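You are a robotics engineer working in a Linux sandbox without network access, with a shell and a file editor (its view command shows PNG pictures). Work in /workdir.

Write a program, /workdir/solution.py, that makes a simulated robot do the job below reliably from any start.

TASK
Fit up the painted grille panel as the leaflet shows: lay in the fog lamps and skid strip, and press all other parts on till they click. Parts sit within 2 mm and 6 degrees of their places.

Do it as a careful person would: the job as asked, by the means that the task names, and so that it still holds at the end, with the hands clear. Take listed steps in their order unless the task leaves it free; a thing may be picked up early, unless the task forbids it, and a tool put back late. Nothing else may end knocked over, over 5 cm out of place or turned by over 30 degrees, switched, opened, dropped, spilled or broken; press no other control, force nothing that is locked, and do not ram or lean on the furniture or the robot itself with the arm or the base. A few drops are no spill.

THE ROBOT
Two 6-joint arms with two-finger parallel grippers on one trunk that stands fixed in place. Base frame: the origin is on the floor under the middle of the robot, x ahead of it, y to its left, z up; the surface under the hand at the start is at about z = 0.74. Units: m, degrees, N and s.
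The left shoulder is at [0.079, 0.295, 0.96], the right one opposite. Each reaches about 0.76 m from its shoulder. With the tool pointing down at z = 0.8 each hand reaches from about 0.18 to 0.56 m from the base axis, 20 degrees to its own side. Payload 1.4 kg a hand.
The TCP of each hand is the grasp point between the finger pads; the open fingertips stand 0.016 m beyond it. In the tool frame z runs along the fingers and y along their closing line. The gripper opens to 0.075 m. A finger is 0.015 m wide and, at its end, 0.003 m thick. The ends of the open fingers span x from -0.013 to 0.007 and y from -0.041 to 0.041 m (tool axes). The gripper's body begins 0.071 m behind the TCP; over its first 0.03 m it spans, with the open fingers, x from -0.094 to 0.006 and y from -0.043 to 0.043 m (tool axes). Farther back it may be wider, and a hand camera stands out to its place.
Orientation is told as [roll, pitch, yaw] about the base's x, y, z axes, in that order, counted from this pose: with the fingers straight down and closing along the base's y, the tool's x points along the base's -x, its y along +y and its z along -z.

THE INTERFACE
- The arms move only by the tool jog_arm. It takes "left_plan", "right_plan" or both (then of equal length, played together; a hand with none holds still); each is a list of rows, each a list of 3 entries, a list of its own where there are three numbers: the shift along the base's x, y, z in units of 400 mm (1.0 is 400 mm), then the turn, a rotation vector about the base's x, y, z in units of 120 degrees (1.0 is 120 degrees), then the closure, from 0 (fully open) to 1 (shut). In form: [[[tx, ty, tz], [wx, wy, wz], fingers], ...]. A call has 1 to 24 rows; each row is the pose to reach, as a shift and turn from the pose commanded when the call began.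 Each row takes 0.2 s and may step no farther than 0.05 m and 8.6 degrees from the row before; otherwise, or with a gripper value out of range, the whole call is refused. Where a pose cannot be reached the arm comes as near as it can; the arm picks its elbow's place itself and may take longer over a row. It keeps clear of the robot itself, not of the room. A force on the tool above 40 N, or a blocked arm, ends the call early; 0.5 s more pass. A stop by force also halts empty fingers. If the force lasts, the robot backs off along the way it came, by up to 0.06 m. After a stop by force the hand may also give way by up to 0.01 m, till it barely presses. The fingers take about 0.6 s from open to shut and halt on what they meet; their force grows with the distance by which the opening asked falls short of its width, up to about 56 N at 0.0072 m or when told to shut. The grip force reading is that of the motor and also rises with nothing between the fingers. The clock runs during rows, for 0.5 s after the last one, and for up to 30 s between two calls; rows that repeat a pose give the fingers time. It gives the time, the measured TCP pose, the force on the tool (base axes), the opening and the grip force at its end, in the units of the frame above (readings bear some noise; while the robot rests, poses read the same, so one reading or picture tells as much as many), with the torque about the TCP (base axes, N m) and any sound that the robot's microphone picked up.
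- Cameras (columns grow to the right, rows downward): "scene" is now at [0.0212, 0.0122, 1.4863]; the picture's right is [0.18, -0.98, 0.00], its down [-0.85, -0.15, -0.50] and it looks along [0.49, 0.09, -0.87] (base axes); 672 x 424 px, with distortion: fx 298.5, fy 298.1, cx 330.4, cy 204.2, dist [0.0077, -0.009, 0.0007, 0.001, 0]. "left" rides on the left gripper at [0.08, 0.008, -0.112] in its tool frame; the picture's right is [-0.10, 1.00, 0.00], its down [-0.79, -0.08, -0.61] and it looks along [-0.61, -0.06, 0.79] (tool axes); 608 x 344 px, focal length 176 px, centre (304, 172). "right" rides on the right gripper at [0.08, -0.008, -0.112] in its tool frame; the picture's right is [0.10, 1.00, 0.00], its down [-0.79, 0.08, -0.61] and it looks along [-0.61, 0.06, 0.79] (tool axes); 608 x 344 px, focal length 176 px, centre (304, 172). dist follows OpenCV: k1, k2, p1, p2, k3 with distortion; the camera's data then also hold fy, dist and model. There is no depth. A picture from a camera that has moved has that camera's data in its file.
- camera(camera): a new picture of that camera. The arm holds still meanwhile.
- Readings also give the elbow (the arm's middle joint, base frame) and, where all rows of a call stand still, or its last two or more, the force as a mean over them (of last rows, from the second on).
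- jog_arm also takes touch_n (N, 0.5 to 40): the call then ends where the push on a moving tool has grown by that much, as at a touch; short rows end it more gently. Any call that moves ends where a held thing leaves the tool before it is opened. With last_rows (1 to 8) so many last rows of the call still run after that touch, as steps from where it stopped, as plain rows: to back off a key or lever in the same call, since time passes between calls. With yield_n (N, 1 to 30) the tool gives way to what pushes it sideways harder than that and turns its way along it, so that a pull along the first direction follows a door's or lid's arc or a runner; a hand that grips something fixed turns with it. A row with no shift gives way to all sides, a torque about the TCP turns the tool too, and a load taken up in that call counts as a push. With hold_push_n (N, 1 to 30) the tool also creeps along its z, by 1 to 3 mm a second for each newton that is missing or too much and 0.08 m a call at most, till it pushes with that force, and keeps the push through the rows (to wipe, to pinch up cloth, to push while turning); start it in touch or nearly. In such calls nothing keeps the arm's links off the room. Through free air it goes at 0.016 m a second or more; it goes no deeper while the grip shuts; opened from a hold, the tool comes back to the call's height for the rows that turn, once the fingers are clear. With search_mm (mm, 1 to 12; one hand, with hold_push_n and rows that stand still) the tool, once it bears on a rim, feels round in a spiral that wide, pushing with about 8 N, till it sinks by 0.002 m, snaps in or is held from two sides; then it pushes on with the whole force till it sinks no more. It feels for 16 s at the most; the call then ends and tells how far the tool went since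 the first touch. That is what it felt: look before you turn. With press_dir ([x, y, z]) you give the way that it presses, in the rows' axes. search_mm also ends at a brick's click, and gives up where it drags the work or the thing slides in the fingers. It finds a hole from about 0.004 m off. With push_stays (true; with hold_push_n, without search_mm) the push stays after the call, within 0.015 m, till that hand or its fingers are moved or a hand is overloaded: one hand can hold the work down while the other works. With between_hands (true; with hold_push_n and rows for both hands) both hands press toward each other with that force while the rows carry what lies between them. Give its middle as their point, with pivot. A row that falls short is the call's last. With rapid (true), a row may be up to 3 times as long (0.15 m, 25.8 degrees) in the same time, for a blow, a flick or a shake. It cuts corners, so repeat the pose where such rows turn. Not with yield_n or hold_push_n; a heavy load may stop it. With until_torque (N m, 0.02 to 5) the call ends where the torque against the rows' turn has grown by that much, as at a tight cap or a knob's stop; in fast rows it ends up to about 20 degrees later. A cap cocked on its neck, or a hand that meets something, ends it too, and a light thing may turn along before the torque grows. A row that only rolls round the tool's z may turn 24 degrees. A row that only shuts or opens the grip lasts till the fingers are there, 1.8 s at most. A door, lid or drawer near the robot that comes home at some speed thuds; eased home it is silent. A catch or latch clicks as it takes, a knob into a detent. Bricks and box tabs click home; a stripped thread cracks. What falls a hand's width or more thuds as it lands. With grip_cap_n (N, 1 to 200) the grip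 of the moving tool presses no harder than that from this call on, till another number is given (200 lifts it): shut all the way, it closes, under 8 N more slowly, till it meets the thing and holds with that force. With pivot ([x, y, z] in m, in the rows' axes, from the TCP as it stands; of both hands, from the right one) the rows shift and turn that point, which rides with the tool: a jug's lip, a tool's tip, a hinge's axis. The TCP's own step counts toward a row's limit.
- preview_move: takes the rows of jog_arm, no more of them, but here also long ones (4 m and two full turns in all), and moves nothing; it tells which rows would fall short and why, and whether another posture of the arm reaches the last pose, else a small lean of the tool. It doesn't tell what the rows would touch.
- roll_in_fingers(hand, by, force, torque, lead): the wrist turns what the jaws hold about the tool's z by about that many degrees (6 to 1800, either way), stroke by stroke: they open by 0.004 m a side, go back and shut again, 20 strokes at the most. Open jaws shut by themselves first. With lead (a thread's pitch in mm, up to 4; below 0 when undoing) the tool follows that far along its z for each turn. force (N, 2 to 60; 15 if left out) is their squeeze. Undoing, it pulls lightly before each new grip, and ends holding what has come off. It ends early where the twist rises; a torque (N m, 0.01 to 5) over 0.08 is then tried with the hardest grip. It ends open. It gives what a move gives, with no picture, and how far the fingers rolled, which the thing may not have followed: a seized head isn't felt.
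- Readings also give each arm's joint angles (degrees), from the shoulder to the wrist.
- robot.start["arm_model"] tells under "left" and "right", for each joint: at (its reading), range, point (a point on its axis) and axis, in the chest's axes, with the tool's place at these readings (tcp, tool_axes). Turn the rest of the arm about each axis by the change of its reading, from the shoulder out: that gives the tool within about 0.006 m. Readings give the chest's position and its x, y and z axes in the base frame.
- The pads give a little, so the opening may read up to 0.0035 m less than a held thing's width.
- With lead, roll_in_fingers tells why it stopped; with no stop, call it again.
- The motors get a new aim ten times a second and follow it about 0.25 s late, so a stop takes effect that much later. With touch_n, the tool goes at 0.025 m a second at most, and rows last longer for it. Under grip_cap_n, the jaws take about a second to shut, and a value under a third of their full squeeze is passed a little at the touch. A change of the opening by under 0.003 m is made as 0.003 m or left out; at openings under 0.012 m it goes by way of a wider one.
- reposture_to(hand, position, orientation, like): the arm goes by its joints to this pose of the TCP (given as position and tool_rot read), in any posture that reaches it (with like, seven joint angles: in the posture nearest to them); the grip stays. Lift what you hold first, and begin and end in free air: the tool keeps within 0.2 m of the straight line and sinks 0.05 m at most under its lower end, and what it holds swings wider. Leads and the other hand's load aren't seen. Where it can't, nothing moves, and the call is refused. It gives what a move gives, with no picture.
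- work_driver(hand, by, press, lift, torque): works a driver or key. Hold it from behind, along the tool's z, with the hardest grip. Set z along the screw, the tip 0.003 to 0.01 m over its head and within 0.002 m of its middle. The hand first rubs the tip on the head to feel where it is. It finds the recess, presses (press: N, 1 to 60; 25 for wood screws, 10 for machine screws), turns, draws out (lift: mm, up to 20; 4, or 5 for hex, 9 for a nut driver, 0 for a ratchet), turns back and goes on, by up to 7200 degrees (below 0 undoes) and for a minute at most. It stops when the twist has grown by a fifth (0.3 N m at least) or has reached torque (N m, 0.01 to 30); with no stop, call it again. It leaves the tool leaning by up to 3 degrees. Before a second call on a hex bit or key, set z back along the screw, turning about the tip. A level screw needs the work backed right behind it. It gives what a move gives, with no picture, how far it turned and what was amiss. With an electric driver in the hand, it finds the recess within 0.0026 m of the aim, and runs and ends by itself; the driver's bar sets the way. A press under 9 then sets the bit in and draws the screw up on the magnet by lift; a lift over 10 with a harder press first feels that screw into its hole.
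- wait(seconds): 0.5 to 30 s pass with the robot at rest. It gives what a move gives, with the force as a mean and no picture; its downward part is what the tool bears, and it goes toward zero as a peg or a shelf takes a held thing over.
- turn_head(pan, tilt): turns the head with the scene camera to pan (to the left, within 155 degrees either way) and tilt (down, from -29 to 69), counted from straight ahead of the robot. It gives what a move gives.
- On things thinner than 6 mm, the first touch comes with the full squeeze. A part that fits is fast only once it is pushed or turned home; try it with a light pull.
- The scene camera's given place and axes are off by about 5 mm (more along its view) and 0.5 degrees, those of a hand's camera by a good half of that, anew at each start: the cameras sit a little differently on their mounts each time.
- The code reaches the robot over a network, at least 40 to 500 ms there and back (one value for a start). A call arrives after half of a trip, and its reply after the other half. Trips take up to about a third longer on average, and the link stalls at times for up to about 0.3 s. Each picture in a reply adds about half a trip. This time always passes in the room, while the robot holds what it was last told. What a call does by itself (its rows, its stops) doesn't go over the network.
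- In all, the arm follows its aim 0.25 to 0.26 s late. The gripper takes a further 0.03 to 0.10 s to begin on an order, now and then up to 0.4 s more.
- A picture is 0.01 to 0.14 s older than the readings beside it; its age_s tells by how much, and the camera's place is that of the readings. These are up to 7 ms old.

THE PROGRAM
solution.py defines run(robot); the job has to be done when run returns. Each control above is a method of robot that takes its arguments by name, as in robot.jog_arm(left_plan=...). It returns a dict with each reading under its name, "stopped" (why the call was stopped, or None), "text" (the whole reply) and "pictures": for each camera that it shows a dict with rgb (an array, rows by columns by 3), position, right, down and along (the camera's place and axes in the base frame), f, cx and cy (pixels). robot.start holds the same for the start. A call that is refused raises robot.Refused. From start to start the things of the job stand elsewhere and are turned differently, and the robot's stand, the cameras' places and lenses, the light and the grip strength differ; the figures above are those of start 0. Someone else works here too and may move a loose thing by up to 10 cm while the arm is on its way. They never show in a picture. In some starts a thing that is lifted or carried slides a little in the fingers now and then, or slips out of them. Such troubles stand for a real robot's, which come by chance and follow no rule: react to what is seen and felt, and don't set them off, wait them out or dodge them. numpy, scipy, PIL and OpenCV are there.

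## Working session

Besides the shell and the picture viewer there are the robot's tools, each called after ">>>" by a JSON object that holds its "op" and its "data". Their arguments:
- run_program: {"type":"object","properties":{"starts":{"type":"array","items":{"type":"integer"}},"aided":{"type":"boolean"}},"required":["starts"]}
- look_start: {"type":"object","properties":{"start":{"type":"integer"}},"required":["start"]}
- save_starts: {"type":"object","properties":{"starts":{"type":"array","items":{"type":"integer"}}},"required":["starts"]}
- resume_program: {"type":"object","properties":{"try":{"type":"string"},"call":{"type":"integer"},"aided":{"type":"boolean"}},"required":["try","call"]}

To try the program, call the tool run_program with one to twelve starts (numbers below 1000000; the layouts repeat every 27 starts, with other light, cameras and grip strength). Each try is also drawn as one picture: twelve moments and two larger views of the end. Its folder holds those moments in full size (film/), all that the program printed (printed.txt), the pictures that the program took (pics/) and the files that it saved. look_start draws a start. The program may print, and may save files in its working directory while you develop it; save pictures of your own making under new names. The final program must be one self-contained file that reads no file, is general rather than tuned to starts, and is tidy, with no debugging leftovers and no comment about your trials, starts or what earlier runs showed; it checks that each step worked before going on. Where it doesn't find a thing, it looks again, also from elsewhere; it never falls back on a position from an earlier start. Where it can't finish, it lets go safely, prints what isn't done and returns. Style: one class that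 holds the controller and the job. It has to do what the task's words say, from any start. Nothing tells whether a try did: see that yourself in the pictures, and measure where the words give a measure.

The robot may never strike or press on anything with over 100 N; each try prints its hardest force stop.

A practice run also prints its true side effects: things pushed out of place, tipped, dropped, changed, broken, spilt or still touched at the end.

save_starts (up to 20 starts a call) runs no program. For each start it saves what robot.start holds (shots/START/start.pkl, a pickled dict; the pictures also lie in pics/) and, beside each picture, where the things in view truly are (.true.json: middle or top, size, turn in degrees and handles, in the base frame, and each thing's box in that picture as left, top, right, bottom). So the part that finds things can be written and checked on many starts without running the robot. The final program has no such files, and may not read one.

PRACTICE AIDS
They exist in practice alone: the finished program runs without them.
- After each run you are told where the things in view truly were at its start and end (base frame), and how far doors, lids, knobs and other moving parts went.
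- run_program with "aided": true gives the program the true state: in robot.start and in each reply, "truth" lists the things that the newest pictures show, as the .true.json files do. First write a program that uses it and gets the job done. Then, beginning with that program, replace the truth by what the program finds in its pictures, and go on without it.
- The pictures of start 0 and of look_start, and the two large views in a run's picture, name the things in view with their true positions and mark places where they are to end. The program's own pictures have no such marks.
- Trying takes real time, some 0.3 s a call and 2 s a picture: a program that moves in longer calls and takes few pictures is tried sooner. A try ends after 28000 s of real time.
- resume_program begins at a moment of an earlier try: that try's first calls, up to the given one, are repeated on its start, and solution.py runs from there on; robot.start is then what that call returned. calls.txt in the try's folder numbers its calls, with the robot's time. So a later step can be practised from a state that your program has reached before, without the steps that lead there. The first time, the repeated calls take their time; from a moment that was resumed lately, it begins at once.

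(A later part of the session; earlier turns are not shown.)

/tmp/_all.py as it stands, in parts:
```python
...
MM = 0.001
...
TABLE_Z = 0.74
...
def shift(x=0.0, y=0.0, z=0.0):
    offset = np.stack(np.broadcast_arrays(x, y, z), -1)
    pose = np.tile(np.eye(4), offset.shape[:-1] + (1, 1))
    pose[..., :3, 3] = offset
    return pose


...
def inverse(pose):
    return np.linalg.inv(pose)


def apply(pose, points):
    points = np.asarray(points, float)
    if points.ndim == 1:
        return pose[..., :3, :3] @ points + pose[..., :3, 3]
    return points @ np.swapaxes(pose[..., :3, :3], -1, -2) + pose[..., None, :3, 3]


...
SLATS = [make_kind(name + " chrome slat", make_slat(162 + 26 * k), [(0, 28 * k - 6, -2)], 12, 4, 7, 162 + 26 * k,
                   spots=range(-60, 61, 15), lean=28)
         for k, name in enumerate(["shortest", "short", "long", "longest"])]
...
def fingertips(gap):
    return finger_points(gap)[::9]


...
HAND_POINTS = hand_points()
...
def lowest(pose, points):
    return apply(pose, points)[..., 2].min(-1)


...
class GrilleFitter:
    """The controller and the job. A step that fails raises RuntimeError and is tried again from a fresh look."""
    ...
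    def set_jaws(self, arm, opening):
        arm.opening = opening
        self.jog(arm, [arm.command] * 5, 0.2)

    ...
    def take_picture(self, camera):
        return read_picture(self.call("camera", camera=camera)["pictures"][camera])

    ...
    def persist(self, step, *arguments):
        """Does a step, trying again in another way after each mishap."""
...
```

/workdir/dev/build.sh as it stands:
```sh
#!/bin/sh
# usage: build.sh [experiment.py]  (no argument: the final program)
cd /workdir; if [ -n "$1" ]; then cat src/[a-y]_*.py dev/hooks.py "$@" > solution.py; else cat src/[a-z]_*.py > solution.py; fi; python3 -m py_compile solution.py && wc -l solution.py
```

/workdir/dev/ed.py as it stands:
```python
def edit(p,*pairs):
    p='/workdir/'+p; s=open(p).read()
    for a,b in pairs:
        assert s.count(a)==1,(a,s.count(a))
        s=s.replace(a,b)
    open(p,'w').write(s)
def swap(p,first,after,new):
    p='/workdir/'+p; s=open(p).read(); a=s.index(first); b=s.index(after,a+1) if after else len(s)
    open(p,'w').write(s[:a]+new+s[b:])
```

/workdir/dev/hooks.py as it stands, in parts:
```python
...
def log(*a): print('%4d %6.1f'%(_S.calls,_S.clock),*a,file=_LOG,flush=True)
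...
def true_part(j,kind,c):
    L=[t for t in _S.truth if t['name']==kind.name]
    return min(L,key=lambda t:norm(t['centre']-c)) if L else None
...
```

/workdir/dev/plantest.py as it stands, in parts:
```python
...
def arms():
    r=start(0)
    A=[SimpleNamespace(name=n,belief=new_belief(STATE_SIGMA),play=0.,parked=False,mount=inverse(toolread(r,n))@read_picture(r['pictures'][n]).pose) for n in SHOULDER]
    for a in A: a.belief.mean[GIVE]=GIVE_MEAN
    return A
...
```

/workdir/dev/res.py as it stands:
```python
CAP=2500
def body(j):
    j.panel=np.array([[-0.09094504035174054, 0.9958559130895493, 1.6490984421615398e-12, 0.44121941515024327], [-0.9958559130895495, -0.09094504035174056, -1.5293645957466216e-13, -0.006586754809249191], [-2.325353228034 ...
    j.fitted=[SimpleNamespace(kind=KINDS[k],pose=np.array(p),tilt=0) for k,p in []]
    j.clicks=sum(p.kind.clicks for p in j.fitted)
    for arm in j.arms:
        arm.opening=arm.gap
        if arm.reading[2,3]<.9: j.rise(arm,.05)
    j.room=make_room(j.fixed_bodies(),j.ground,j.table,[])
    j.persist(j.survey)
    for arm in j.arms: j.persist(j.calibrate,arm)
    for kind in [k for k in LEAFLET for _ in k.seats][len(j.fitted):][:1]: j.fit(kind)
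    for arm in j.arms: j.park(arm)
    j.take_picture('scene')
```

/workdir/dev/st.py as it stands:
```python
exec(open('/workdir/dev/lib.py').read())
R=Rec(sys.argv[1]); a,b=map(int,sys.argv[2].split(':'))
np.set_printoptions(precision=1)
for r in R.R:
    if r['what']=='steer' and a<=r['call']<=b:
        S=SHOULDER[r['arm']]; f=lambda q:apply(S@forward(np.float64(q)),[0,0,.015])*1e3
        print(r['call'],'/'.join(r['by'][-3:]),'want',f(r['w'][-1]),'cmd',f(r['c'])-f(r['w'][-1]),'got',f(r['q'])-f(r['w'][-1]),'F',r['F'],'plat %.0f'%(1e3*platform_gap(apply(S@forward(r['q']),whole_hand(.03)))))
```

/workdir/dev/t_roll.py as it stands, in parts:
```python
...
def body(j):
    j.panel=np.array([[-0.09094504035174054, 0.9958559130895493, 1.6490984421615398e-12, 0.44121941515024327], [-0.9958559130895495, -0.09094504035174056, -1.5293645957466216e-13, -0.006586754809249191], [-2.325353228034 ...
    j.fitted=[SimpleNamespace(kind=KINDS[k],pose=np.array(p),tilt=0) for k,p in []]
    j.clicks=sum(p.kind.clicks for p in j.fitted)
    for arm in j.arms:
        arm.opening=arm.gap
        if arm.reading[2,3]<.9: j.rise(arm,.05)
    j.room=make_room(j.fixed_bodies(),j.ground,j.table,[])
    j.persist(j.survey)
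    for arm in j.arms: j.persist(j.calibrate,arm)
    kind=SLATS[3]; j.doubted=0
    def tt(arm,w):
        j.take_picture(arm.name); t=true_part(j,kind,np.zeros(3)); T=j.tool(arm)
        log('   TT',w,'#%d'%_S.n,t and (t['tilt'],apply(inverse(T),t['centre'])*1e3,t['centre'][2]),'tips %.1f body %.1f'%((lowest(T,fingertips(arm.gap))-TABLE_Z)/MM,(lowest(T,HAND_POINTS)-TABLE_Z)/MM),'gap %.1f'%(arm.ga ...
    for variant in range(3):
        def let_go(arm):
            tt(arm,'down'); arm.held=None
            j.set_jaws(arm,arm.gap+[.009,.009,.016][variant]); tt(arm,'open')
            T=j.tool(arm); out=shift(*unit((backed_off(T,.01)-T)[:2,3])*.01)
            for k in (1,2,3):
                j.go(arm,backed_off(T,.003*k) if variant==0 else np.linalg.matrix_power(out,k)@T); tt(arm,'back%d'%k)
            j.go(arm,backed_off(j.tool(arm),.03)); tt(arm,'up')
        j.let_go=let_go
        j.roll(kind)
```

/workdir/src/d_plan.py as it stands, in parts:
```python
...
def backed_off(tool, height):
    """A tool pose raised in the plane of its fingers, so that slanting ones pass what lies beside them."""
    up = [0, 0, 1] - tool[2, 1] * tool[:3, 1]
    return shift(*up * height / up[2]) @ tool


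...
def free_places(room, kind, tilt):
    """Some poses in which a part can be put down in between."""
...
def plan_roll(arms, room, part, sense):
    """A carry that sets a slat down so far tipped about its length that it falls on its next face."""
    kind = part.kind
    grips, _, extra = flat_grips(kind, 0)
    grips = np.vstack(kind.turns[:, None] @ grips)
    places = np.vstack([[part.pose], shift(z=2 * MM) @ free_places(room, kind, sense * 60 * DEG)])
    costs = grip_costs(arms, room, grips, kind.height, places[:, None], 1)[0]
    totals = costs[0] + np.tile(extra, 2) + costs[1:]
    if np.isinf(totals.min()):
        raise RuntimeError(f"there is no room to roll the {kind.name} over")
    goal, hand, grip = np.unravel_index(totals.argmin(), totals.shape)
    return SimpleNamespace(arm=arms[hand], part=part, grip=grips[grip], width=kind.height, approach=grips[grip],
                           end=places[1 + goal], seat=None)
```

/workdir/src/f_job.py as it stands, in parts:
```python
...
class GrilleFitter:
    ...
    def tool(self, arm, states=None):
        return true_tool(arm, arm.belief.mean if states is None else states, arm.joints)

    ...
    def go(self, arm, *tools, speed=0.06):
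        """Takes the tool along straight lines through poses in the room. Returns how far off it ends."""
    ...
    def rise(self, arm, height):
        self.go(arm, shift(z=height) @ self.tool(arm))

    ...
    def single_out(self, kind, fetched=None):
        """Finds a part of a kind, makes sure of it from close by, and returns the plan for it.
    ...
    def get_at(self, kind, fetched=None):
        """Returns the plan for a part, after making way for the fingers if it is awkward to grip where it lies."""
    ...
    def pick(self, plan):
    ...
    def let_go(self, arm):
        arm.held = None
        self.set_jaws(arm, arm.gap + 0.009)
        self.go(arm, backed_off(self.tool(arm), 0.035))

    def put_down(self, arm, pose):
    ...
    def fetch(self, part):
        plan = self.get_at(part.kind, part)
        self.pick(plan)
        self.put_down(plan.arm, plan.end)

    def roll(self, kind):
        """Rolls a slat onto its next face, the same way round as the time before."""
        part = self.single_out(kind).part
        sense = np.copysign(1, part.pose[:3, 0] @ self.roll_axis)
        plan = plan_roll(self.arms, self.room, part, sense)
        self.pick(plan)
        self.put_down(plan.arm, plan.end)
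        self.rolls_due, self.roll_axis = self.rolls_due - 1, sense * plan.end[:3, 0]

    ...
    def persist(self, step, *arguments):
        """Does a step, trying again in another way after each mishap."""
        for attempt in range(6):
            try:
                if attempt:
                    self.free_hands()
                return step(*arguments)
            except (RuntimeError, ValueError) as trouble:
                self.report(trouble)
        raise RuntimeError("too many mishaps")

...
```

```bash
cd /workdir && grep -vE " fit |  truth|  parts|notice|sight" runs/052_start4039/log.txt | cut -c1-200 | head -50
```

```text
   5  305.2 SURVEY #1 {'rivet': -2} extra 0 block 1
  35  390.6 PLAN s4 right cost 5 at [279. 141.] [  0 -20 104] -> [  0 -20  85] w12 seat #14 true-ref [-3.  1. -1.] yaw -76 tilt 90
  35  390.6 ROLL left [  0 -12 -76] -> [-61  -6  49] [364.9 529.8] [ 65.1  56.4  96.3  46.1 -57.3 -28.2]
  43  418.8   felt -0.4 True
  47  424.2  picked #16 gap 13.0 grip [ 1.2  0.  -2.7 -0.   0.3  0. ] true-ref [-5.1 -1.  -1. ] yaw -76 tilt 90
  50  432.7   #17 at [-2.  17.  11.6 -0.6  0.3 -0.3] Fz 1 true-ref [-6.1  2.5 21.8] yaw 39 tilt 30
  53  436.9    TT down #18 (29, array([-27.2,   1.5,  16.8]), 0.75) tips 0.2 body 8.2 gap 13.0 [-0.1  0.2 -0.9]
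  55  439.2    TT open #19 (90, array([-24.6,   4.3,  27.6]), 0.746) tips 0.1 body 11.0 gap 22.1 [ 0.   2.1 -0.3]
  57  440.8    TT back1 #20 (90, array([-25.1,   5.1,  32. ]), 0.746) tips 2.9 body 13.5 gap 22.1 [-0.1 -0.1  0.1]
  59  442.5    TT back2 #21 (90, array([-23.3,   4.7,  39.5]), 0.746) tips 6.1 body 17.1 gap 22.1 [ 0.3 -1.1 -0.2]
  61  444.1    TT back3 #22 (90, array([-21.7,   5.5,  45.7]), 0.746) tips 9.8 body 21.0 gap 22.1 [-0.1 -0.9  0.9]
  63  446.9    TT up #23 (90, array([ -9.4,   6.7, 107.2]), 0.746) tips 40.7 body 52.0 gap 22.1 [ 1.1 -1.4  0. ]
  66  457.4 PLAN s4 left cost 9 at [373.5 520.5] [  0 -24  39] -> [  0 -24 -95] w12 seat #24 true-ref [-7.5 -3.5 -1. ] yaw 40 tilt 90
  66  457.4 ROLL left [  0 -12  39] -> [-61  -6  43] [365.1 500.5] [ 62.   55.8  98.4  48.4 -56.3 -32.7]
  71  472.0   felt 1.8 True
  78  481.2  picked #26 gap 13.2 grip [ 0.4  0.  -3.8 -0.1 -0.   0. ] true-ref [-6.1 -4.9 -1. ] yaw 40 tilt 90
  80  485.8   #27 at [ -0.2 -15.6  10.    0.5  -0.   -0.2] Fz -1 true-ref [-5.8 -2.6 18.8] yaw 34 tilt 30
  83  489.9    TT down #28 (28, array([-26.6,   1.3,  18.3]), 0.75) tips 0.7 body 8.6 gap 13.2 [-1.1  0.3 -0.2]
  85  492.0    TT open #29 (27, array([-26.9,   4.9,  18.8]), 0.75) tips 0.4 body 10.0 gap 22.1 [ 0.  -0.6  0.9]
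  87  493.6    TT back1 #30 (90, array([-22.7,   4. ,  34.9]), 0.746) tips 3.0 body 13.1 gap 22.2 [ 0.7 -1.3  0.7]
  89  495.5    TT back2 #31 (90, array([-21.9,  -2.8,  43.2]), 0.746) tips 1.1 body 10.5 gap 22.2 [-0.1 -2.9  1.5]
  91  497.3    TT back3 #32 (90, array([-20.2,  -7. ,  52.2]), 0.746) tips 1.7 body 10.9 gap 22.2 [-0.1 -0.9  2.3]
  93  500.2    TT up #33 (90, array([ -8.7,  -5.5, 115.6]), 0.746) tips 33.0 body 42.6 gap 22.2 [ 0.3 -1.2 -0.2]
  96  509.5 PLAN s4 left cost 9 at [372.  493.5] [  0 -24  33] -> [  0 -24 -95] w12 seat #34 true-ref [-5.  -4.5 -1. ] yaw 34 tilt 90
  96  509.5 ROLL left [  0 -12  33] -> [-61  -6  43] [365.1 500.5] [ 61.7  56.1  98.6  48.3 -56.8 -32.6]
 101  522.5   felt 1.0 True
 109  533.0  picked #36 gap 13.2 grip [-1.   0.  -5.2 -0.   0.   0. ] true-ref [-5.  -4.9 -1. ] yaw 34 tilt 90
 111  537.6   #37 at [  0.7 -16.3  10.4   0.4  -0.2  -0.2] Fz 1 true-ref [-5.8 -1.6 18.8] yaw 34 tilt 30
 114  541.8    TT down #38 (29, array([-28.3,   1.1,  17.4]), 0.751) tips 1.0 body 8.9 gap 13.2 [ 0.  -0.9 -0.4]
 116  544.0    TT open #39 (27, array([-27.6,   7.5,  18. ]), 0.751) tips 0.4 body 12.4 gap 29.0 [-0.3  0.   1. ]
 118  545.7    TT back1 #40 (27, array([-26.9,   6.9,  21.7]), 0.751) tips 1.4 body 13.1 gap 29.3 [-0.3 -1.1 -0.7]
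 120  547.5    TT back2 #41 (90, array([-22.8,   4.8,  35.5]), 0.746) tips 1.1 body 13.4 gap 29.3 [ 0.8 -0.6  0.5]
 122  549.4    TT back3 #42 (90, array([-21.7,   1.2,  43.7]), 0.746) tips 1.8 body 13.9 gap 29.3 [ 0.  -0.9  0.6]
 124  552.2    TT up #43 (90, array([ -9.8,   1. , 106.3]), 0.746) tips 31.2 body 43.6 gap 29.3 [ 0.8 -1.5  0.9]
 124  552.2 END fitted 0 clicks 0 fails 0 real 194 cpu 23
```

```bash
cd /workdir && python3 - <<'E'
exec(open('/workdir/dev/ed.py').read())
edit('src/d_plan.py',('    grips = np.vstack(kind.turns[:, None] @ grips)\n','    grips = shift(z=4.5 * MM) @ np.vstack(kind.turns[:, None] @ grips)  # its edge has to reach the table first\n'),
('shift(z=2 * MM) @ free_places(room, kind, sense','free_places(room, kind, sense'))
edit('dev/t_roll.py',('for variant in range(3):','for variant in (0,0,1,1):'),('for k in (1,2,3):','for k in (1,2):'))
E
dev/build.sh dev/t_roll.py
```

```text
1999 solution.py
```

>>> {"op": "resume_program", "data": {"try": "049_start4039", "call": 106, "aided": true}}

```text
start 4039: the program ran to its end; ended at 423 s after 50 calls; force stops 0; side effects: none; picture: runs/053_start4039/film.png
truly, at the start (base frame, m): fog lamp middle [0.472, 0.463, 0.758], turned 18.0 degrees; fog lamp middle [0.714, 0.333, 0.758], turned -36.0 degrees; skid strip middle [0.348, -0.435, 0.746], turned -5.0 degrees; longest chrome slat middle [0.263, 0.232, 0.747], turned -99.0 degrees; long chrome slat middle [0.26, -0.111, 0.747], turned 84.0 degrees; short chrome slat middle [0.21, -0.119, 0.747], turned -88.0 degrees; shortest chrome slat middle [0.323, 0.208, 0.747], turned -79.0 degrees; lamp ring middle [0.564, 0.329, 0.749], turned -18.0 degrees; lamp ring middle [0.368, 0.348, 0.749], turned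 -88.0 degrees; running lamp middle [0.649, 0.431, 0.749], turned -93.0 degrees; running lamp middle [0.465, 0.321, 0.749], turned 111.0 degrees; parking sensor middle [0.603, -0.139, 0.75], turned -3.0 degrees; parking sensor middle [0.376, -0.368, 0.75], turned -77.0 degrees; radar cover middle [0.544, -0.411, 0.748], turned -120.0 degrees; front camera middle [0.453, -0.291, 0.751], turned 139.0 degrees; towing eye cover middle [0.342, -0.531, 0.748], turned 23.0 degrees
truly, at the end (base frame, m): fog lamp middle [0.714, 0.333, 0.758], turned -36.0 degrees; skid strip middle [0.348, -0.435, 0.746], turned -5.0 degrees; longest chrome slat middle [0.277, 0.144, 0.746], turned -76.0 degrees; long chrome slat middle [0.26, -0.111, 0.747], turned 84.0 degrees; short chrome slat middle [0.496, -0.508, 0.747], turned -143.0 degrees; shortest chrome slat middle [0.323, 0.208, 0.747], turned -79.0 degrees; lamp ring middle [0.564, 0.329, 0.749], turned -18.0 degrees; lamp ring middle [0.368, 0.348, 0.749], turned -88.0 degrees; running lamp middle [0.649, 0.431, 0.749], turned -93.0 degrees; running lamp middle [0.465, 0.321, 0.749], turned 111.0 degrees; parking sensor middle [0.603, -0.139, 0.75], turned -3.0 degrees; parking sensor middle [0.376, -0.368, 0.75], turned -77.0 degrees; radar cover middle [0.544, -0.411, 0.748], turned -120.0 degrees; front camera middle [0.453, -0.291, 0.751], turned 139.0 degrees; towing eye cover middle [0.342, -0.531, 0.748], turned 23.0 degrees; push rivet middle [0.423, -0.346, 0.746], turned -99.0 degrees
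commands, speed)
    ~~~~~~~~^^^^^^^^^^^^^^^^^^^^^^^^^^^^^^^^^^^^^^^^^
  File "solution.py", line 1958, in jg
    def jg(arm,*a): _jog(arm,*a); S.F.append(round(float(norm(arm.force))))
                    ~~~~^^^^^^^^
  File "solution.py", line 1214, in jog
    raise RuntimeError(f"the {arm.name} arm was held up ({reply['stopped'] or 'out of reach'})")
RuntimeError: the left arm was held up (stopped in row 4 (left hand): the held thing left the tool; the commanded pose is now the measured one)
```

```bash
cd /workdir && grep -vE " fit |  truth|  parts|notice|sight|PLAN" runs/053_start4039/log.txt | cut -c1-200 | head -50
```

```text
   5  305.2 SURVEY #1 {'rivet': -2} extra 0 block 1
  35  390.1 ROLL left [  0 -12 -76] -> [-61  -6  49] [364.9 529.8] [ 65.4  57.   94.9  47.5 -57.2 -28.9]
  43  417.5   felt -0.3 True
  47  422.8     jog_arm {} F [0.7, -0.1, -0.5] w 0.0 stopped in row 4 (left hand): the held thing left the tool; the commanded pose is now the measured one stopped in row 4 (left hand): the held thing
  47  422.8 Traceback (most recent call last):
  File "solution.py", line 1971, in run
    try: body(j)
         ~~~~^^^
  File "solution.py", line 1999, in body
    j.roll(kind)
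    ~~~~~~^^^^^^
  File "solution.py", line 1793, in roll
    self.pick(plan)
    ~~~~~~~~~^^^^^^
  File "solution.py", line 1926, in g
    r=f(*a,**k)
  File "solution.py", line 1926, in g
    r=f(*a,**k)
  File "solution.py", line 1638, in pick
    self.rise(arm, 0.015)
    ~~~~~~~~~^^^^^^^^^^^^
  File "solution.py", line 1252, in rise
    self.go(arm, shift(z=height) @ self.tool(arm))
    ~~~~~~~^^^^^^^^^^^^^^^^^^^^^^^^^^^^^^^^^^^^^^^
  File "solution.py", line 1236, in go
    return self.steer(arm, joints_for(arm, np.array(route[1:])), 0.2)[:3]
           ~~~~~~~~~~^^^^^^^^^^^^^^^^^^^^^^^^^^^^^^^^^^^^^^^^^^^^^^^^
  File "solution.py", line 1954, in stw
    q0=arm.joints.copy(); c0=backward(inverse(SHOULDER[arm.name])@arm.command); r=_steer(arm,w,sp)
                                                                                  ~~~~~~^^^^^^^^^^
  File "solution.py", line 1226, in steer
    self.jog(arm, shift(x=cramped) @ commands, speed)
    ~~~~~~~~^^^^^^^^^^^^^^^^^^^^^^^^^^^^^^^^^^^^^^^^^
  File "solution.py", line 1958, in jg
    def jg(arm,*a): _jog(arm,*a); S.F.append(round(float(norm(arm.force))))
                    ~~~~^^^^^^^^
  File "solution.py", line 1214, in jog
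    raise RuntimeError(f"the {arm.name} arm was held up ({reply['stopped'] or 'out of reach'})")
RuntimeError: the left arm was held up (stopped in row 4 (left hand): the held thing left the tool; the commanded pose is now the measured one)

  47  422.8 END fitted 0 clicks 0 fails 0 real 85 cpu 13
```

```bash
cd /workdir && grep -E "sight|felt" runs/053_start4039/log.txt | cut -c1-200; python3 dev/st.py 053_start4039 42:47; grep -E "sight" runs/050_start4039/log.txt | sed -n 7,12p| cut -c1-200; python3 dev/st.py 050_start4039 95:100; sed -i 's/        j.roll(kind)/        j.persist(j.roll,kind)/; s/            tt(arm,.down.); arm.held=None/            if not arm.held or arm.gap<.005: return GrilleFitter.let_go(j,arm)\n&/' dev/t_roll.py; dev/build.sh dev/t_roll.py
```

```text
  41  413.3   sight #15 [-0.1  0.9 14.6 -0.3 -0.3  0. ] true-ref [-3.  1. -1.] yaw -76 tilt 90
  43  417.5   felt -0.3 True
  44  417.5   sight #16 [ -3.3  -0.  -10.8  -0.1  -0.2  -0.1] true-ref [-3.  1. -1.] yaw -76 tilt 90
42 straddle/settle/go want [266.3 168.3 762.2] cmd [-2.5  0.7 -2. ] got [-0.1  0.5  0.4] F [ 0.6 -0.2  0.4] plat 45
43 g/touch_down/go want [265.9 168.3 738.1] cmd [-2.5  1.3 -1.9] got [-0.7  1.3  5.7] F [-1.8  1.   9.9] plat 44
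45 pick/settle/go want [266.3 167.9 751.1] cmd [ 1.9 -1.5  2. ] got [0.3 0.3 0.1] F [ 0.6 -0.1 -1.6] plat 45
  83  515.2   sight #25 [-4.4 -1.8 -5.3  0.9 -0.4  0.6] true-ref [-4.6 -0.4 -1. ] yaw 85 tilt 90
  94  541.9   sight #27 [ 1.   0.  18.7  0.5 -0.2  0.8] true-ref [-5.1 -0.  -1. ] yaw 85 tilt 90
  97  545.9   sight #28 [-1.3 -0.5 -7.1 -0.1  0.   0. ] true-ref [-5.  -0.1 -1. ] yaw 85 tilt 90
 111  587.4   sight #31 [ 3.8 -0.8 17.3  0.3 -0.1 -0. ] true-ref [-4.  0. -1.] yaw 84 tilt 90
 114  591.4   sight #32 [-0.8  0.5 -6.9  0.1 -0.   0. ] true-ref [-4.  0. -1.] yaw 84 tilt 90
 132  633.1   sight #35 [ 6.2  0.6 19.2  0.4  0.2  0.2] true-ref [-5.6 -1.9 -1. ] yaw 29 tilt 90
95 straddle/settle/go want [399.4 503.5 762.4] cmd [-2.6 -0.4 -3.1] got [-0.8 -0.2 -0.3] F [ 1.  -0.6  1.2] plat 184
96 g/touch_down/go want [399.2 503.7 738.3] cmd [-2.6 -0.7 -3. ] got [-0.7  0.2  5.6] F [-0.4 -0.8  4.1] plat 184
98 pick/settle/go want [399.5 504.3 747. ] cmd [1.3 1.5 2.3] got [-0.3  0.2  0.8] F [-0.4 -0.6 -0.7] plat 185
2000 solution.py
```

>>> {"op": "resume_program", "data": {"try": "049_start4039", "call": 106, "aided": true}}

```text
start 4039: the program ran to its end; ended at 596 s after 151 calls; force stops 0; side effects: none; picture: runs/054_start4039/film.png
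truly, at the start (base frame, m): fog lamp middle [0.472, 0.463, 0.758], turned 18.0 degrees; fog lamp middle [0.714, 0.333, 0.758], turned -36.0 degrees; skid strip middle [0.348, -0.435, 0.746], turned -5.0 degrees; longest chrome slat middle [0.263, 0.232, 0.747], turned -99.0 degrees; long chrome slat middle [0.26, -0.111, 0.747], turned 84.0 degrees; short chrome slat middle [0.21, -0.119, 0.747], turned -88.0 degrees; shortest chrome slat middle [0.323, 0.208, 0.747], turned -79.0 degrees; lamp ring middle [0.564, 0.329, 0.749], turned -18.0 degrees; lamp ring middle [0.368, 0.348, 0.749], turned -88.0 degrees; running lamp middle [0.649, 0.431, 0.749], turned -93.0 degrees; running lamp middle [0.465, 0.321, 0.749], turned 111.0 degrees; parking sensor middle [0.603, -0.139, 0.75], turned -3.0 degrees; parking sensor middle [0.376, -0.368, 0.75], turned -77.0 degrees; radar cover middle [0.544, -0.411, 0.748], turned -120.0 degrees; front camera middle [0.453, -0.291, 0.751], turned 139.0 degrees; towing eye cover middle [0.342, -0.531, 0.748], turned 23.0 degrees
truly, at the end (base frame, m): fog lamp middle [0.472, 0.463, 0.758], turned 18.0 degrees; fog lamp middle [0.714, 0.333, 0.758], turned -36.0 degrees; skid strip middle [0.348, -0.435, 0.746], turned -5.0 degrees; longest chrome slat middle [0.36, 0.504, 0.746], turned 33.0 degrees; long chrome slat middle [0.26, -0.111, 0.747], turned 84.0 degrees; short chrome slat middle [0.496, -0.508, 0.747], turned -143.0 degrees; shortest chrome slat middle [0.323, 0.208, 0.747], turned -79.0 degrees; lamp ring middle [0.564, 0.329, 0.749], turned -18.0 degrees; lamp ring middle [0.368, 0.348, 0.749], turned -88.0 degrees; running lamp middle [0.649, 0.431, 0.749], turned -93.0 degrees; running lamp middle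 [0.465, 0.321, 0.749], turned 111.0 degrees; parking sensor middle [0.603, -0.139, 0.75], turned -3.0 degrees; parking sensor middle [0.376, -0.368, 0.75], turned -77.0 degrees; radar cover middle [0.544, -0.411, 0.748], turned -120.0 degrees; front camera middle [0.453, -0.291, 0.751], turned 139.0 degrees; towing eye cover middle [0.342, -0.531, 0.748], turned 23.0 degrees
```

```bash
cd /workdir && grep -vE " fit |  truth|  parts|notice|sight|PLAN|jog_arm" runs/054_start4039/log.txt | cut -c1-160 | head -50
```

```text
   5  305.2 SURVEY #1 {'rivet': -2} extra 0 block 1
  35  389.6 ROLL left [  0 -12 -76] -> [-61  -6  49] [364.9 529.8] [ 65.5  57.   95.3  47.3 -57.1 -29.1]
  43  417.3   felt -0.2 True
  47  422.6  picked #16 gap 12.9 grip [ 1.  -0.  -2.9 -0.1  0.3  0. ] true-ref [-5.2 -0.9 -1. ] yaw -76 tilt 90
  50  431.1   #17 at [ 0.  16.2 10.5 -0.3  0.   0.2] Fz 1 true-ref [-6.1  1.5 18.8] yaw 39 tilt 29
  53  435.3    TT down #18 (28, array([-28. ,   2.6,  21.8]), 0.749) tips 2.3 body 9.5 gap 12.9 [-0.8  2.4 -0.2]
  55  437.4    TT open #19 (22, array([-28.1,   5.6,  20.9]), 0.749) tips 0.8 body 10.7 gap 21.7 [-0.3  0.3  1.2]
  57  439.1    TT back1 #20 (32, array([-26.5,   6.3,  26.2]), 0.749) tips 3.8 body 13.7 gap 21.9 [ 0.3 -0.9  0.6]
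  59  440.7    TT back2 #21 (0, array([-26.3,  10.6,  30.1]), 0.747) tips 7.3 body 17.4 gap 21.9 [ 0.4 -0.6  0.3]
  61  443.6    TT up #22 (0, array([-12.1,  10.7,  93.5]), 0.747) tips 37.5 body 47.9 gap 21.9 [-0.6 -1.3  0.3]
  64  454.0 ROLL left [  0 -12  39] -> [-61  -6  43] [365.1 500.5] [ 62.5  56.5  97.   49.9 -56.  -33.6]
  70  470.3   felt 1.1 True
  76  478.2  picked #25 gap 10.9 grip [ 0.8  0.  -4.5  0.   0.2 -0. ] true-ref [-5.3 -0.5  0. ] yaw 39 tilt 0
  78  482.7   #26 at [  3.1 -14.7  10.1   0.7  -0.2  -0.4] Fz 0 true-ref [-4.8  3.4 16.8] yaw 33 tilt 59
  81  486.9    TT down #27 (62, array([-27.4,   2.7,  20.1]), 0.749) tips 2.3 body 9.0 gap 10.9 [0.6 0.8 0.4]
  83  489.2    TT open #28 (62, array([-26.7,   6.2,  20.7]), 0.749) tips 1.8 body 11.3 gap 20.1 [ 0.  -1.8  0.6]
  85  490.9    TT back1 #29 (56, array([-24.5,   7.3,  26.3]), 0.749) tips 5.4 body 15.6 gap 19.9 [-0.4 -0.6  0.1]
  87  492.6    TT back2 #30 (90, array([-23.4,  12.3,  30.8]), 0.746) tips 9.2 body 18.6 gap 19.9 [ 0.2 -0.6  0.5]
  89  495.4    TT up #31 (90, array([-9.7, 12.5, 93.9]), 0.746) tips 39.1 body 48.9 gap 19.9 [ 0.  -1.1  1. ]
  92  504.5 ROLL left [  0 -12  33] -> [-61  -6  43] [365.1 500.5] [ 62.4  56.5  97.   49.9 -55.6 -33.4]
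  97  517.2   felt 0.6 True
 104  526.4  picked #34 gap 12.9 grip [ 0.2  0.  -3.4  0.  -0.  -0. ] true-ref [-7.5 -0.3 -1. ] yaw 34 tilt 90
 106  530.9   #35 at [  1.3 -16.5  11.9   0.6  -0.2  -0.3] Fz -1 true-ref [-5.8  2.4 18.8] yaw 33 tilt 149
 109  535.1    TT down #36 (151, array([-27.2,   4.3,  21.6]), 0.749) tips 3.6 body 11.6 gap 12.9 [ 0.   1.3 -0.8]
 111  537.4    TT open #37 (155, array([-27. ,   6.4,  21.6]), 0.749) tips 1.7 body 12.2 gap 21.7 [-0.3  0.8  0.3]
 113  539.0    TT back1 #38 None tips 2.5 body 13.3 gap 21.9 [ 0.  -0.7 -0.2]
 115  540.8    TT back2 #39 None tips 2.4 body 13.5 gap 21.9 [ 0.2 -2.   0.2]
 117  543.7    TT up #40 None tips 34.4 body 45.5 gap 21.9 [-0.5 -1.9  0.6]
 120  552.7 ROLL left [  0 -12  33] -> [-61  -6  43] [365.1 500.5] [ 62.3  56.5  96.9  49.9 -55.3 -33.2]
 125  565.4   felt 0.0 True
 135  578.6  picked #43 gap 10.9 grip [-0.6  0.  -3.9  0.1 -0.  -0. ] 
 137  583.1   #44 at [  0.7 -16.1  11.1   0.5   0.1   0.1] Fz 0 true-ref [-6.8  2.4 18.8] yaw 33 tilt 121
 140  587.3    TT down #45 (119, array([-28.8,   3.3,  20.2]), 0.749) tips 2.8 body 9.6 gap 10.9 [ 0.5  0.9 -1. ]
 142  589.6    TT open #46 (116, array([-28.2,   7. ,  20.2]), 0.748) tips 1.6 body 10.4 gap 19.9 [0.2 0.  0.7]
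 144  591.2    TT back1 #47 (114, array([-26.2,   6.2,  25.9]), 0.748) tips 3.4 body 12.5 gap 19.9 [ 0.5 -1.8  0.4]
 146  593.1    TT back2 #48 (90, array([-25.2,   4.3,  32.9]), 0.746) tips 3.0 body 12.2 gap 19.9 [ 0.3 -1.2  0.5]
 148  595.9    TT up #49 (90, array([-11.9,   5.8,  95.8]), 0.746) tips 34.1 body 43.3 gap 19.9 [ 0.2 -1.9 -0.1]
 148  595.9 END fitted 0 clicks 0 fails 0 real 229 cpu 25
```

```bash
cd /workdir && python3 - <<'E'
exec(open('/workdir/dev/ed.py').read())
edit('src/d_plan.py',('''    if np.isinf(totals.min()):
        raise RuntimeError(f"there is no room to roll the {kind.name} over")
''',''),
('''    return SimpleNamespace(arm=arms[hand], part=part, grip=grips[grip], width=kind.height, approach=grips[grip],
                           end=places[1 + goal], seat=None)''','''    return SimpleNamespace(cost=totals.min(), arm=arms[hand], part=part, grip=grips[grip], width=kind.height,
                           approach=grips[grip], end=places[1 + goal], seat=None)'''))
swap('src/f_job.py','    def roll(self, kind):','            self.pick(plan)\n            if plan.seat is not None:\n                self.insert','''    def roll(self, part):
        """Rolls a slat onto its next face, the same way round as before, or else brings it to where that is easy."""
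        sense = np.copysign(1, part.pose[:3, 0] @ self.roll_axis)
        plan = plan_roll(self.arms, self.room, part, sense)
        if plan.cost > 260:
            self.fetch(part)
            return
        self.pick(plan)
        self.put_down(plan.arm, plan.end)
        self.rolls_due, self.roll_axis = self.rolls_due - 1, sense * plan.end[:3, 0]

    def lay_in(self, kind):
        """Takes one part of a kind to a seat, putting it down for a better grip on the way if need be."""
        for _ in range(4):
            if self.rolls_due:
                self.roll(self.single_out(kind).part)
        for _ in range(4):
            plan = self.get_at(kind)
''')
edit('src/f_job.py',('''        self.go(arm, backed_off(self.tool(arm), 0.035))
''','''        if abs(self.tool(arm)[2, 1]) > 0.8:  # the lower finger lies under the part
            self.go(arm, shift(z=-0.011) @ backed_off(self.tool(arm), 0.012), speed=0.03)
        self.rise(arm, 0.035)
'''),('for attempt in range(6):','for attempt in range(8):'))
E
sed -i 's/^    j.persist(j.survey)/    j.roll_axis=-np.ones(3)\n&/' dev/res.py; dev/build.sh dev/res.py
```

```text
1992 solution.py
```

>>> {"op": "resume_program", "data": {"try": "049_start4039", "call": 106, "aided": true}}

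```text
start 4039: the program ran to its end; ended at 796 s after 212 calls; force stops 0; side effects: none; picture: runs/055_start4039/film.png
truly, at the start (base frame, m): fog lamp middle [0.472, 0.463, 0.758], turned 18.0 degrees; fog lamp middle [0.714, 0.333, 0.758], turned -36.0 degrees; skid strip middle [0.348, -0.435, 0.746], turned -5.0 degrees; longest chrome slat middle [0.263, 0.232, 0.747], turned -99.0 degrees; long chrome slat middle [0.26, -0.111, 0.747], turned 84.0 degrees; short chrome slat middle [0.21, -0.119, 0.747], turned -88.0 degrees; shortest chrome slat middle [0.323, 0.208, 0.747], turned -79.0 degrees; lamp ring middle [0.564, 0.329, 0.749], turned -18.0 degrees; lamp ring middle [0.368, 0.348, 0.749], turned -88.0 degrees; running lamp middle [0.649, 0.431, 0.749], turned -93.0 degrees; running lamp middle [0.465, 0.321, 0.749], turned 111.0 degrees; parking sensor middle [0.603, -0.139, 0.75], turned -3.0 degrees; parking sensor middle [0.376, -0.368, 0.75], turned -77.0 degrees; radar cover middle [0.544, -0.411, 0.748], turned -120.0 degrees; front camera middle [0.453, -0.291, 0.751], turned 139.0 degrees; towing eye cover middle [0.342, -0.531, 0.748], turned 23.0 degrees
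truly, at the end (base frame, m): fog lamp middle [0.472, 0.463, 0.758], turned 18.0 degrees; fog lamp middle [0.714, 0.333, 0.758], turned -36.0 degrees; skid strip middle [0.348, -0.435, 0.746], turned -5.0 degrees; longest chrome slat middle [0.517, -0.013, 0.779], turned -95.0 degrees; long chrome slat middle [0.26, -0.111, 0.747], turned 84.0 degrees; short chrome slat middle [0.496, -0.508, 0.747], turned -143.0 degrees; shortest chrome slat middle [0.323, 0.208, 0.747], turned -79.0 degrees; lamp ring middle [0.564, 0.329, 0.749], turned -18.0 degrees; lamp ring middle [0.368, 0.348, 0.749], turned -88.0 degrees; running lamp middle [0.649, 0.431, 0.749], turned -93.0 degrees; running lamp middle [0.465, 0.321, 0.749], turned 111.0 degrees; parking sensor middle [0.603, -0.139, 0.75], turned -3.0 degrees; parking sensor middle [0.376, -0.368, 0.75], turned -77.0 degrees; radar cover middle [0.544, -0.411, 0.748], turned -120.0 degrees; front camera middle [0.453, -0.291, 0.751], turned 139.0 degrees; towing eye cover middle [0.342, -0.531, 0.748], turned 23.0 degrees
```

```bash
cd /workdir && grep -vE " fit |  truth|  parts|notice|sight|felt|jog_arm" runs/055_start4039/log.txt | cut -c1-160 | head -70
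```

```text
   5  305.2 SURVEY #1 {'rivet': -2} extra 0 block 1
  35  391.5 PLAN s4 right cost 5 at [279.  142.5] [  0 -20 104] -> [  0 -20  85] w12 seat #14 true-ref [-3.  -0.5 -1. ] yaw -76 tilt 90
  38  401.4 PRINT Trouble: the longest chrome slat isn't where it was seen.
  42  411.3 PLAN s4 right cost 7 at [279.  142.5] [  0 -16 104] -> [  0 -16  85] w12 seat #16 true-ref [-3.  -0.5 -1. ] yaw -76 tilt 90
  53  433.1 PRINT Trouble: the longest chrome slat lies on its side.
  60  458.2 PLAN s4 left cost 9 at [279. 144.] [  0 -24 -76] -> [  0 -24 -95] w12 seat #19 true-ref [-3. -1. -1.] yaw -76 tilt 90
  60  458.2 ROLL left [  0 -12 -76] -> [61 -6 -4] [498.9 647.5] [ 22.1  58.5  96.6 -18.3  51.3 -39.3]
  71  479.8  picked #21 gap 12.9 grip [ 0.2 -0.  -3.9 -0.1  0.1  0. ] true-ref [-4.3  0.3 -1. ] yaw -76 tilt 90
  74  488.8   #22 at [  0.2 -14.3   9.3   0.2   0.   -0.8] Fz 0 true-ref [-5.6 -1.5 12.8] yaw 6 tilt 149
  83  511.7 PLAN s4 left cost 49 at [504. 663.] [  0 -20   6] -> [  0 -20 -91] w12 STOP [254.2 174.5] #24 true-ref [-8. -2. -1.] yaw 6 tilt 90
  93  530.4  picked #26 gap 13.0 grip [ 0.1  0.  -4.2  0.1 -0.  -0. ] true-ref [-7.7 -1.  -1. ] yaw 6 tilt 90
  96  540.6   #27 at [-0.6 -1.8 18.4 -0.3  0.1 -0. ] Fz 0 true-ref [-5.2 -0.5 18. ] yaw -90 tilt 90
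 103  556.4 PLAN s4 right cost 5 at [253.5 174. ] [  0 -20  90] -> [  0 -20  85] w12 seat #28 true-ref [-3.5 -0.  -1. ] yaw -90 tilt 90
 118  593.9 PRINT Trouble: the longest chrome slat lies on its side.
 123  604.9 PLAN s4 right cost 7 at [255.  175.5] [  0 -16  90] -> [  0 -16  85] w12 seat #31 true-ref [-4.  -1.5 -1. ] yaw -91 tilt 90
 123  604.9 ROLL left [  0 -12 -90] -> [-61  -6  56] [609.7 484.4] [ 36.   63.7  82.4  -3.3 -51.5  36.7]
 137  641.2  picked #33 gap 12.9 grip [-0.1  0.  -4.9  0.1 -0.  -0. ] true-ref [-3.8 -1.5 -1. ] yaw -91 tilt 90
 140  651.5   #34 at [ 0.5 13.9  9.6 -0.7 -0.1  0.3] Fz 0 true-ref [-5.4  2.3 14.8] yaw 46 tilt 31
 148  671.0 PLAN s4 left cost 47 at [610.5 490.5] [  0 -20  46] -> [  0 -20  44] w12 STOP [603.2 467.2] #35 true-ref [-4.5  1.5  0. ] yaw 46 tilt 0
 162  699.4  picked #37 gap 11.1 grip [ 1.1  0.  -2.6  0.  -0.1 -0. ] true-ref [-6.1  0.9 -0. ] yaw 46 tilt 0
 164  702.3   #38 at [-1.   2.3 17.7  0.4  0.4 -0.1] Fz -0 true-ref [-7.2  1.8 18. ] yaw 44 tilt 1
 170  716.1 PLAN s4 left cost 9 at [603.  466.5] [  0 -24  44] -> [  0 -24 -95] w12 seat #39 true-ref [-6.   2.5  0. ] yaw 44 tilt 0
 184  741.9  picked #42 gap 10.9 grip [-0.1 -0.1 -0.5 -0.1  0.   0.1] true-ref [-6.1  0.7 -0.1] yaw 44 tilt 0
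 187  752.0   #43 at [-2.3 -3.1 17.3 -1.   0.5 -0.3] Fz -1 true-ref [-3.9  4.7 19. ] yaw -95 tilt 1
 189  753.8   #44 at [-1.  -0.3 14.5 -0.3  0.2 -0.2] Fz -0 true-ref [-1.9  2.7 16. ] yaw -95 tilt 1
 193  763.1   #45 at [ 1.2 -1.1 -0.5 -0.3  0.2 -0.3] Fz 3 true-ref [-2.9  0.7  1. ] yaw -95 tilt 0
 195  764.9   #46 at [ 1.6 -0.6 -0.2 -0.5  0.2 -0.2] Fz 0 true-ref [-1.9  0.7  2. ] yaw -95 tilt 0
 195  764.9  inserted s4
 205  785.2   press s4 left L21/0 [11, 17, 5] ok
 209  795.8 END fitted 1 clicks 1 fails 4 real 372 cpu 46
```

```bash
cd /workdir && python3 dev/st.py 055_start4039 75:80; head -11 dev/t_roll.py > /tmp/h.py && cat /tmp/h.py > dev/t_roll.py && cat >> dev/t_roll.py <<'E'
    kind=SLATS[3]; j.doubted=0
    def tt(arm,w):
        j.take_picture(arm.name); t=true_part(j,kind,np.zeros(3)); T=j.tool(arm)
        log('   TT',w,'#%d'%_S.n,t and (t['tilt'],apply(inverse(T),t['centre'])*1e3,t['centre'][2]),'tips %.1f body %.1f'%((lowest(T,fingertips(arm.gap))-TABLE_Z)/MM,(lowest(T,HAND_POINTS)-TABLE_Z)/MM))
    for variant in (0,1,2)*5:
        def let_go(arm):
            if not arm.held or arm.gap<.005: return GrilleFitter.let_go(j,arm)
            arm.held=None
            j.set_jaws(arm,arm.gap+.009); tt(arm,'open')
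            j.go(arm,shift(z=[0,-.005,-.011][variant])@backed_off(j.tool(arm),.012),speed=.03)
            j.rise(arm,.035); tt(arm,'up v%d'%variant)
        j.let_go=let_go; j.failures.append(('x',shift()))
        j.persist(lambda:j.roll(j.single_out(kind).part))
E
dev/build.sh dev/t_roll.py
```

```text
75 g/touch_down/go want [453.8 646.4 748. ] cmd [ 0.   1.4 -1.6] got [ 3.7  1.2 10. ] F [-0.7 -0.4  2.8] plat 173
76 put_down/rise/go want [457.5 647.6 758.5] cmd [-0.4  1.  -0.7] got [0.1 0.4 0.4] F [ 1.1 -0.3  0.3] plat 173
78 put_down/let_go/go want [461.7 628.  763.2] cmd [-0.2 -1.4  1.6] got [-0.4 -0.6 -1.3] F [ 0.8 -0.3  0. ] plat 176
79 let_go/rise/go want [461.5 627.5 797. ] cmd [-0.5 -1.1  1.6] got [ 0.4 -0.4 -1. ] F [ 1.5  1.1 -0.7] plat 176
80 view_spots/travel/cross want [468.  593.9 860.9] cmd [0.5 1.3 3.7] got [2.3 1.3 6.2] F [-2.4 -0.8 -0.3] plat 259
2001 solution.py
```

>>> {"op": "resume_program", "data": {"try": "049_start4039", "call": 106, "aided": true}}

```text
start 4039: the program ran to its end; ended at 1104 s after 386 calls; force stops 0; side effects: none; picture: runs/056_start4039/film.png
truly, at the start (base frame, m): fog lamp middle [0.472, 0.463, 0.758], turned 18.0 degrees; fog lamp middle [0.714, 0.333, 0.758], turned -36.0 degrees; skid strip middle [0.348, -0.435, 0.746], turned -5.0 degrees; longest chrome slat middle [0.263, 0.232, 0.747], turned -99.0 degrees; long chrome slat middle [0.26, -0.111, 0.747], turned 84.0 degrees; short chrome slat middle [0.21, -0.119, 0.747], turned -88.0 degrees; shortest chrome slat middle [0.323, 0.208, 0.747], turned -79.0 degrees; lamp ring middle [0.564, 0.329, 0.749], turned -18.0 degrees; lamp ring middle [0.368, 0.348, 0.749], turned -88.0 degrees; running lamp middle [0.649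, 0.431, 0.749], turned -93.0 degrees; running lamp middle [0.465, 0.321, 0.749], turned 111.0 degrees; parking sensor middle [0.603, -0.139, 0.75], turned -3.0 degrees; parking sensor middle [0.376, -0.368, 0.75], turned -77.0 degrees; radar cover middle [0.544, -0.411, 0.748], turned -120.0 degrees; front camera middle [0.453, -0.291, 0.751], turned 139.0 degrees; towing eye cover middle [0.342, -0.531, 0.748], turned 23.0 degrees
truly, at the end (base frame, m): fog lamp middle [0.472, 0.463, 0.758], turned 18.0 degrees; fog lamp middle [0.714, 0.333, 0.758], turned -36.0 degrees; skid strip middle [0.348, -0.435, 0.746], turned -5.0 degrees; longest chrome slat middle [0.447, 0.535, 0.746], turned 26.0 degrees; long chrome slat middle [0.26, -0.111, 0.747], turned 84.0 degrees; short chrome slat middle [0.496, -0.508, 0.747], turned -143.0 degrees; shortest chrome slat middle [0.323, 0.208, 0.747], turned -79.0 degrees; lamp ring middle [0.564, 0.329, 0.749], turned -18.0 degrees; lamp ring middle [0.368, 0.348, 0.749], turned -88.0 degrees; running lamp middle [0.649, 0.431, 0.749], turned -93.0 degrees; running lamp middle [0.465, 0.321, 0.749], turned 111.0 degrees; parking sensor middle [0.603, -0.139, 0.75], turned -3.0 degrees; parking sensor middle [0.376, -0.368, 0.75], turned -77.0 degrees; radar cover middle [0.544, -0.411, 0.748], turned -120.0 degrees; front camera middle [0.453, -0.291, 0.751], turned 139.0 degrees; towing eye cover middle [0.342, -0.531, 0.748], turned 23.0 degrees
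```

```bash
cd /workdir && grep -E "TT|PRINT|END" runs/056_start4039/log.txt | cut -c1-130 | head -70
```

```text
  54  438.2    TT open #18 (24, array([-27.9,   6.9,  21.4]), 0.749) tips 1.6 body 13.1
  57  442.8    TT up v0 #19 (0, array([-21.2,  40.3,  58.6]), 0.747) tips 47.0 body 57.9
  77  487.0    TT open #24 (66, array([-26.3,   6.9,  21.5]), 0.748) tips 1.9 body 11.2
  80  491.4    TT up v1 #25 (90, array([-19.5,  39.2,  54.7]), 0.746) tips 43.9 body 53.6
 100  531.9    TT open #30 (154, array([-26. ,   7. ,  21.5]), 0.749) tips 2.0 body 12.6
 103  536.3    TT up v2 #31 (180, array([-18.6,  34.6,  52.3]), 0.747) tips 39.0 body 49.4
 122  575.9    TT open #36 (117, array([-26.4,   6.3,  22.6]), 0.748) tips 1.8 body 11.6
 125  580.5    TT up v0 #37 (90, array([-18.7,  41.5,  57.9]), 0.746) tips 47.9 body 56.6
 144  623.6    TT open #42 (27, array([-29.8,   7.8,  21.8]), 0.749) tips 2.6 body 12.8
 147  628.0    TT up v1 #43 (0, array([-23.4,  39.2,  55. ]), 0.747) tips 44.1 body 53.9
 166  668.3    TT open #48 (65, array([-30.5,   8.1,  21.5]), 0.748) tips 2.3 body 13.7
 169  672.7    TT up v2 #49 (90, array([-23.1,  34.5,  50.9]), 0.746) tips 38.0 body 49.2
 194  722.3    TT open #54 (158, array([-21.6,   6.2,  28.8]), 0.749) tips 2.2 body 13.8
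 197  726.9    TT up v0 #55 (180, array([-4.3, 41.4, 64.2]), 0.747) tips 49.5 body 60.8
 217  767.4    TT open #60 (108, array([-27.8,   7.1,  22.7]), 0.748) tips 2.4 body 12.8
 220  771.8    TT up v1 #61 (90, array([-17.9,  38.7,  58.1]), 0.746) tips 45.3 body 55.8
 242  816.1    TT open #66 (24, array([-27.1,   5.9,  22.7]), 0.749) tips 1.6 body 13.2
 245  820.4    TT up v2 #67 (0, array([-18.3,  31.5,  54.3]), 0.747) tips 37.4 body 49.4
 263  859.0    TT open #72 (63, array([-28.2,   5.6,  20.9]), 0.749) tips 1.5 body 10.8
 266  863.6    TT up v0 #73 (90, array([-19.1,  42.2,  59.6]), 0.746) tips 49.3 body 58.4
 285  907.2    TT open #78 (156, array([-29.2,   7.6,  21.8]), 0.749) tips 2.2 body 13.4
 288  911.6    TT up v1 #79 None tips 43.7 body 55.4
 309  956.8    TT open #84 (112, array([-26.4,   5.3,  28. ]), 0.748) tips 1.6 body 14.0
 312  961.2    TT up v2 #85 (90, array([-15.1,  31.1,  58.5]), 0.746) tips 37.5 body 49.5
 333 1003.8    TT open #90 (29, array([-28.6,   5.5,  21.5]), 0.749) tips 1.0 body 11.0
 336 1008.4    TT up v0 #91 (90, array([-18.2,  36.8,  70.2]), 0.746) tips 48.8 body 58.8
 357 1052.9    TT open #96 (25, array([-29.5,   7. ,  21.8]), 0.749) tips 1.9 body 12.9
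 360 1057.3    TT up v1 #97 (0, array([-26.9,  36.4,  52.7]), 0.747) tips 41.0 body 50.6
 380 1099.3    TT open #102 (61, array([-28.1,   5.8,  21.3]), 0.749) tips 1.9 body 11.9
 383 1103.7    TT up v2 #103 (90, array([-21.4,  34.3,  51. ]), 0.746) tips 38.3 body 48.0
 383 1103.7 END fitted 0 clicks 0 fails 15 real 643 cpu 80
```

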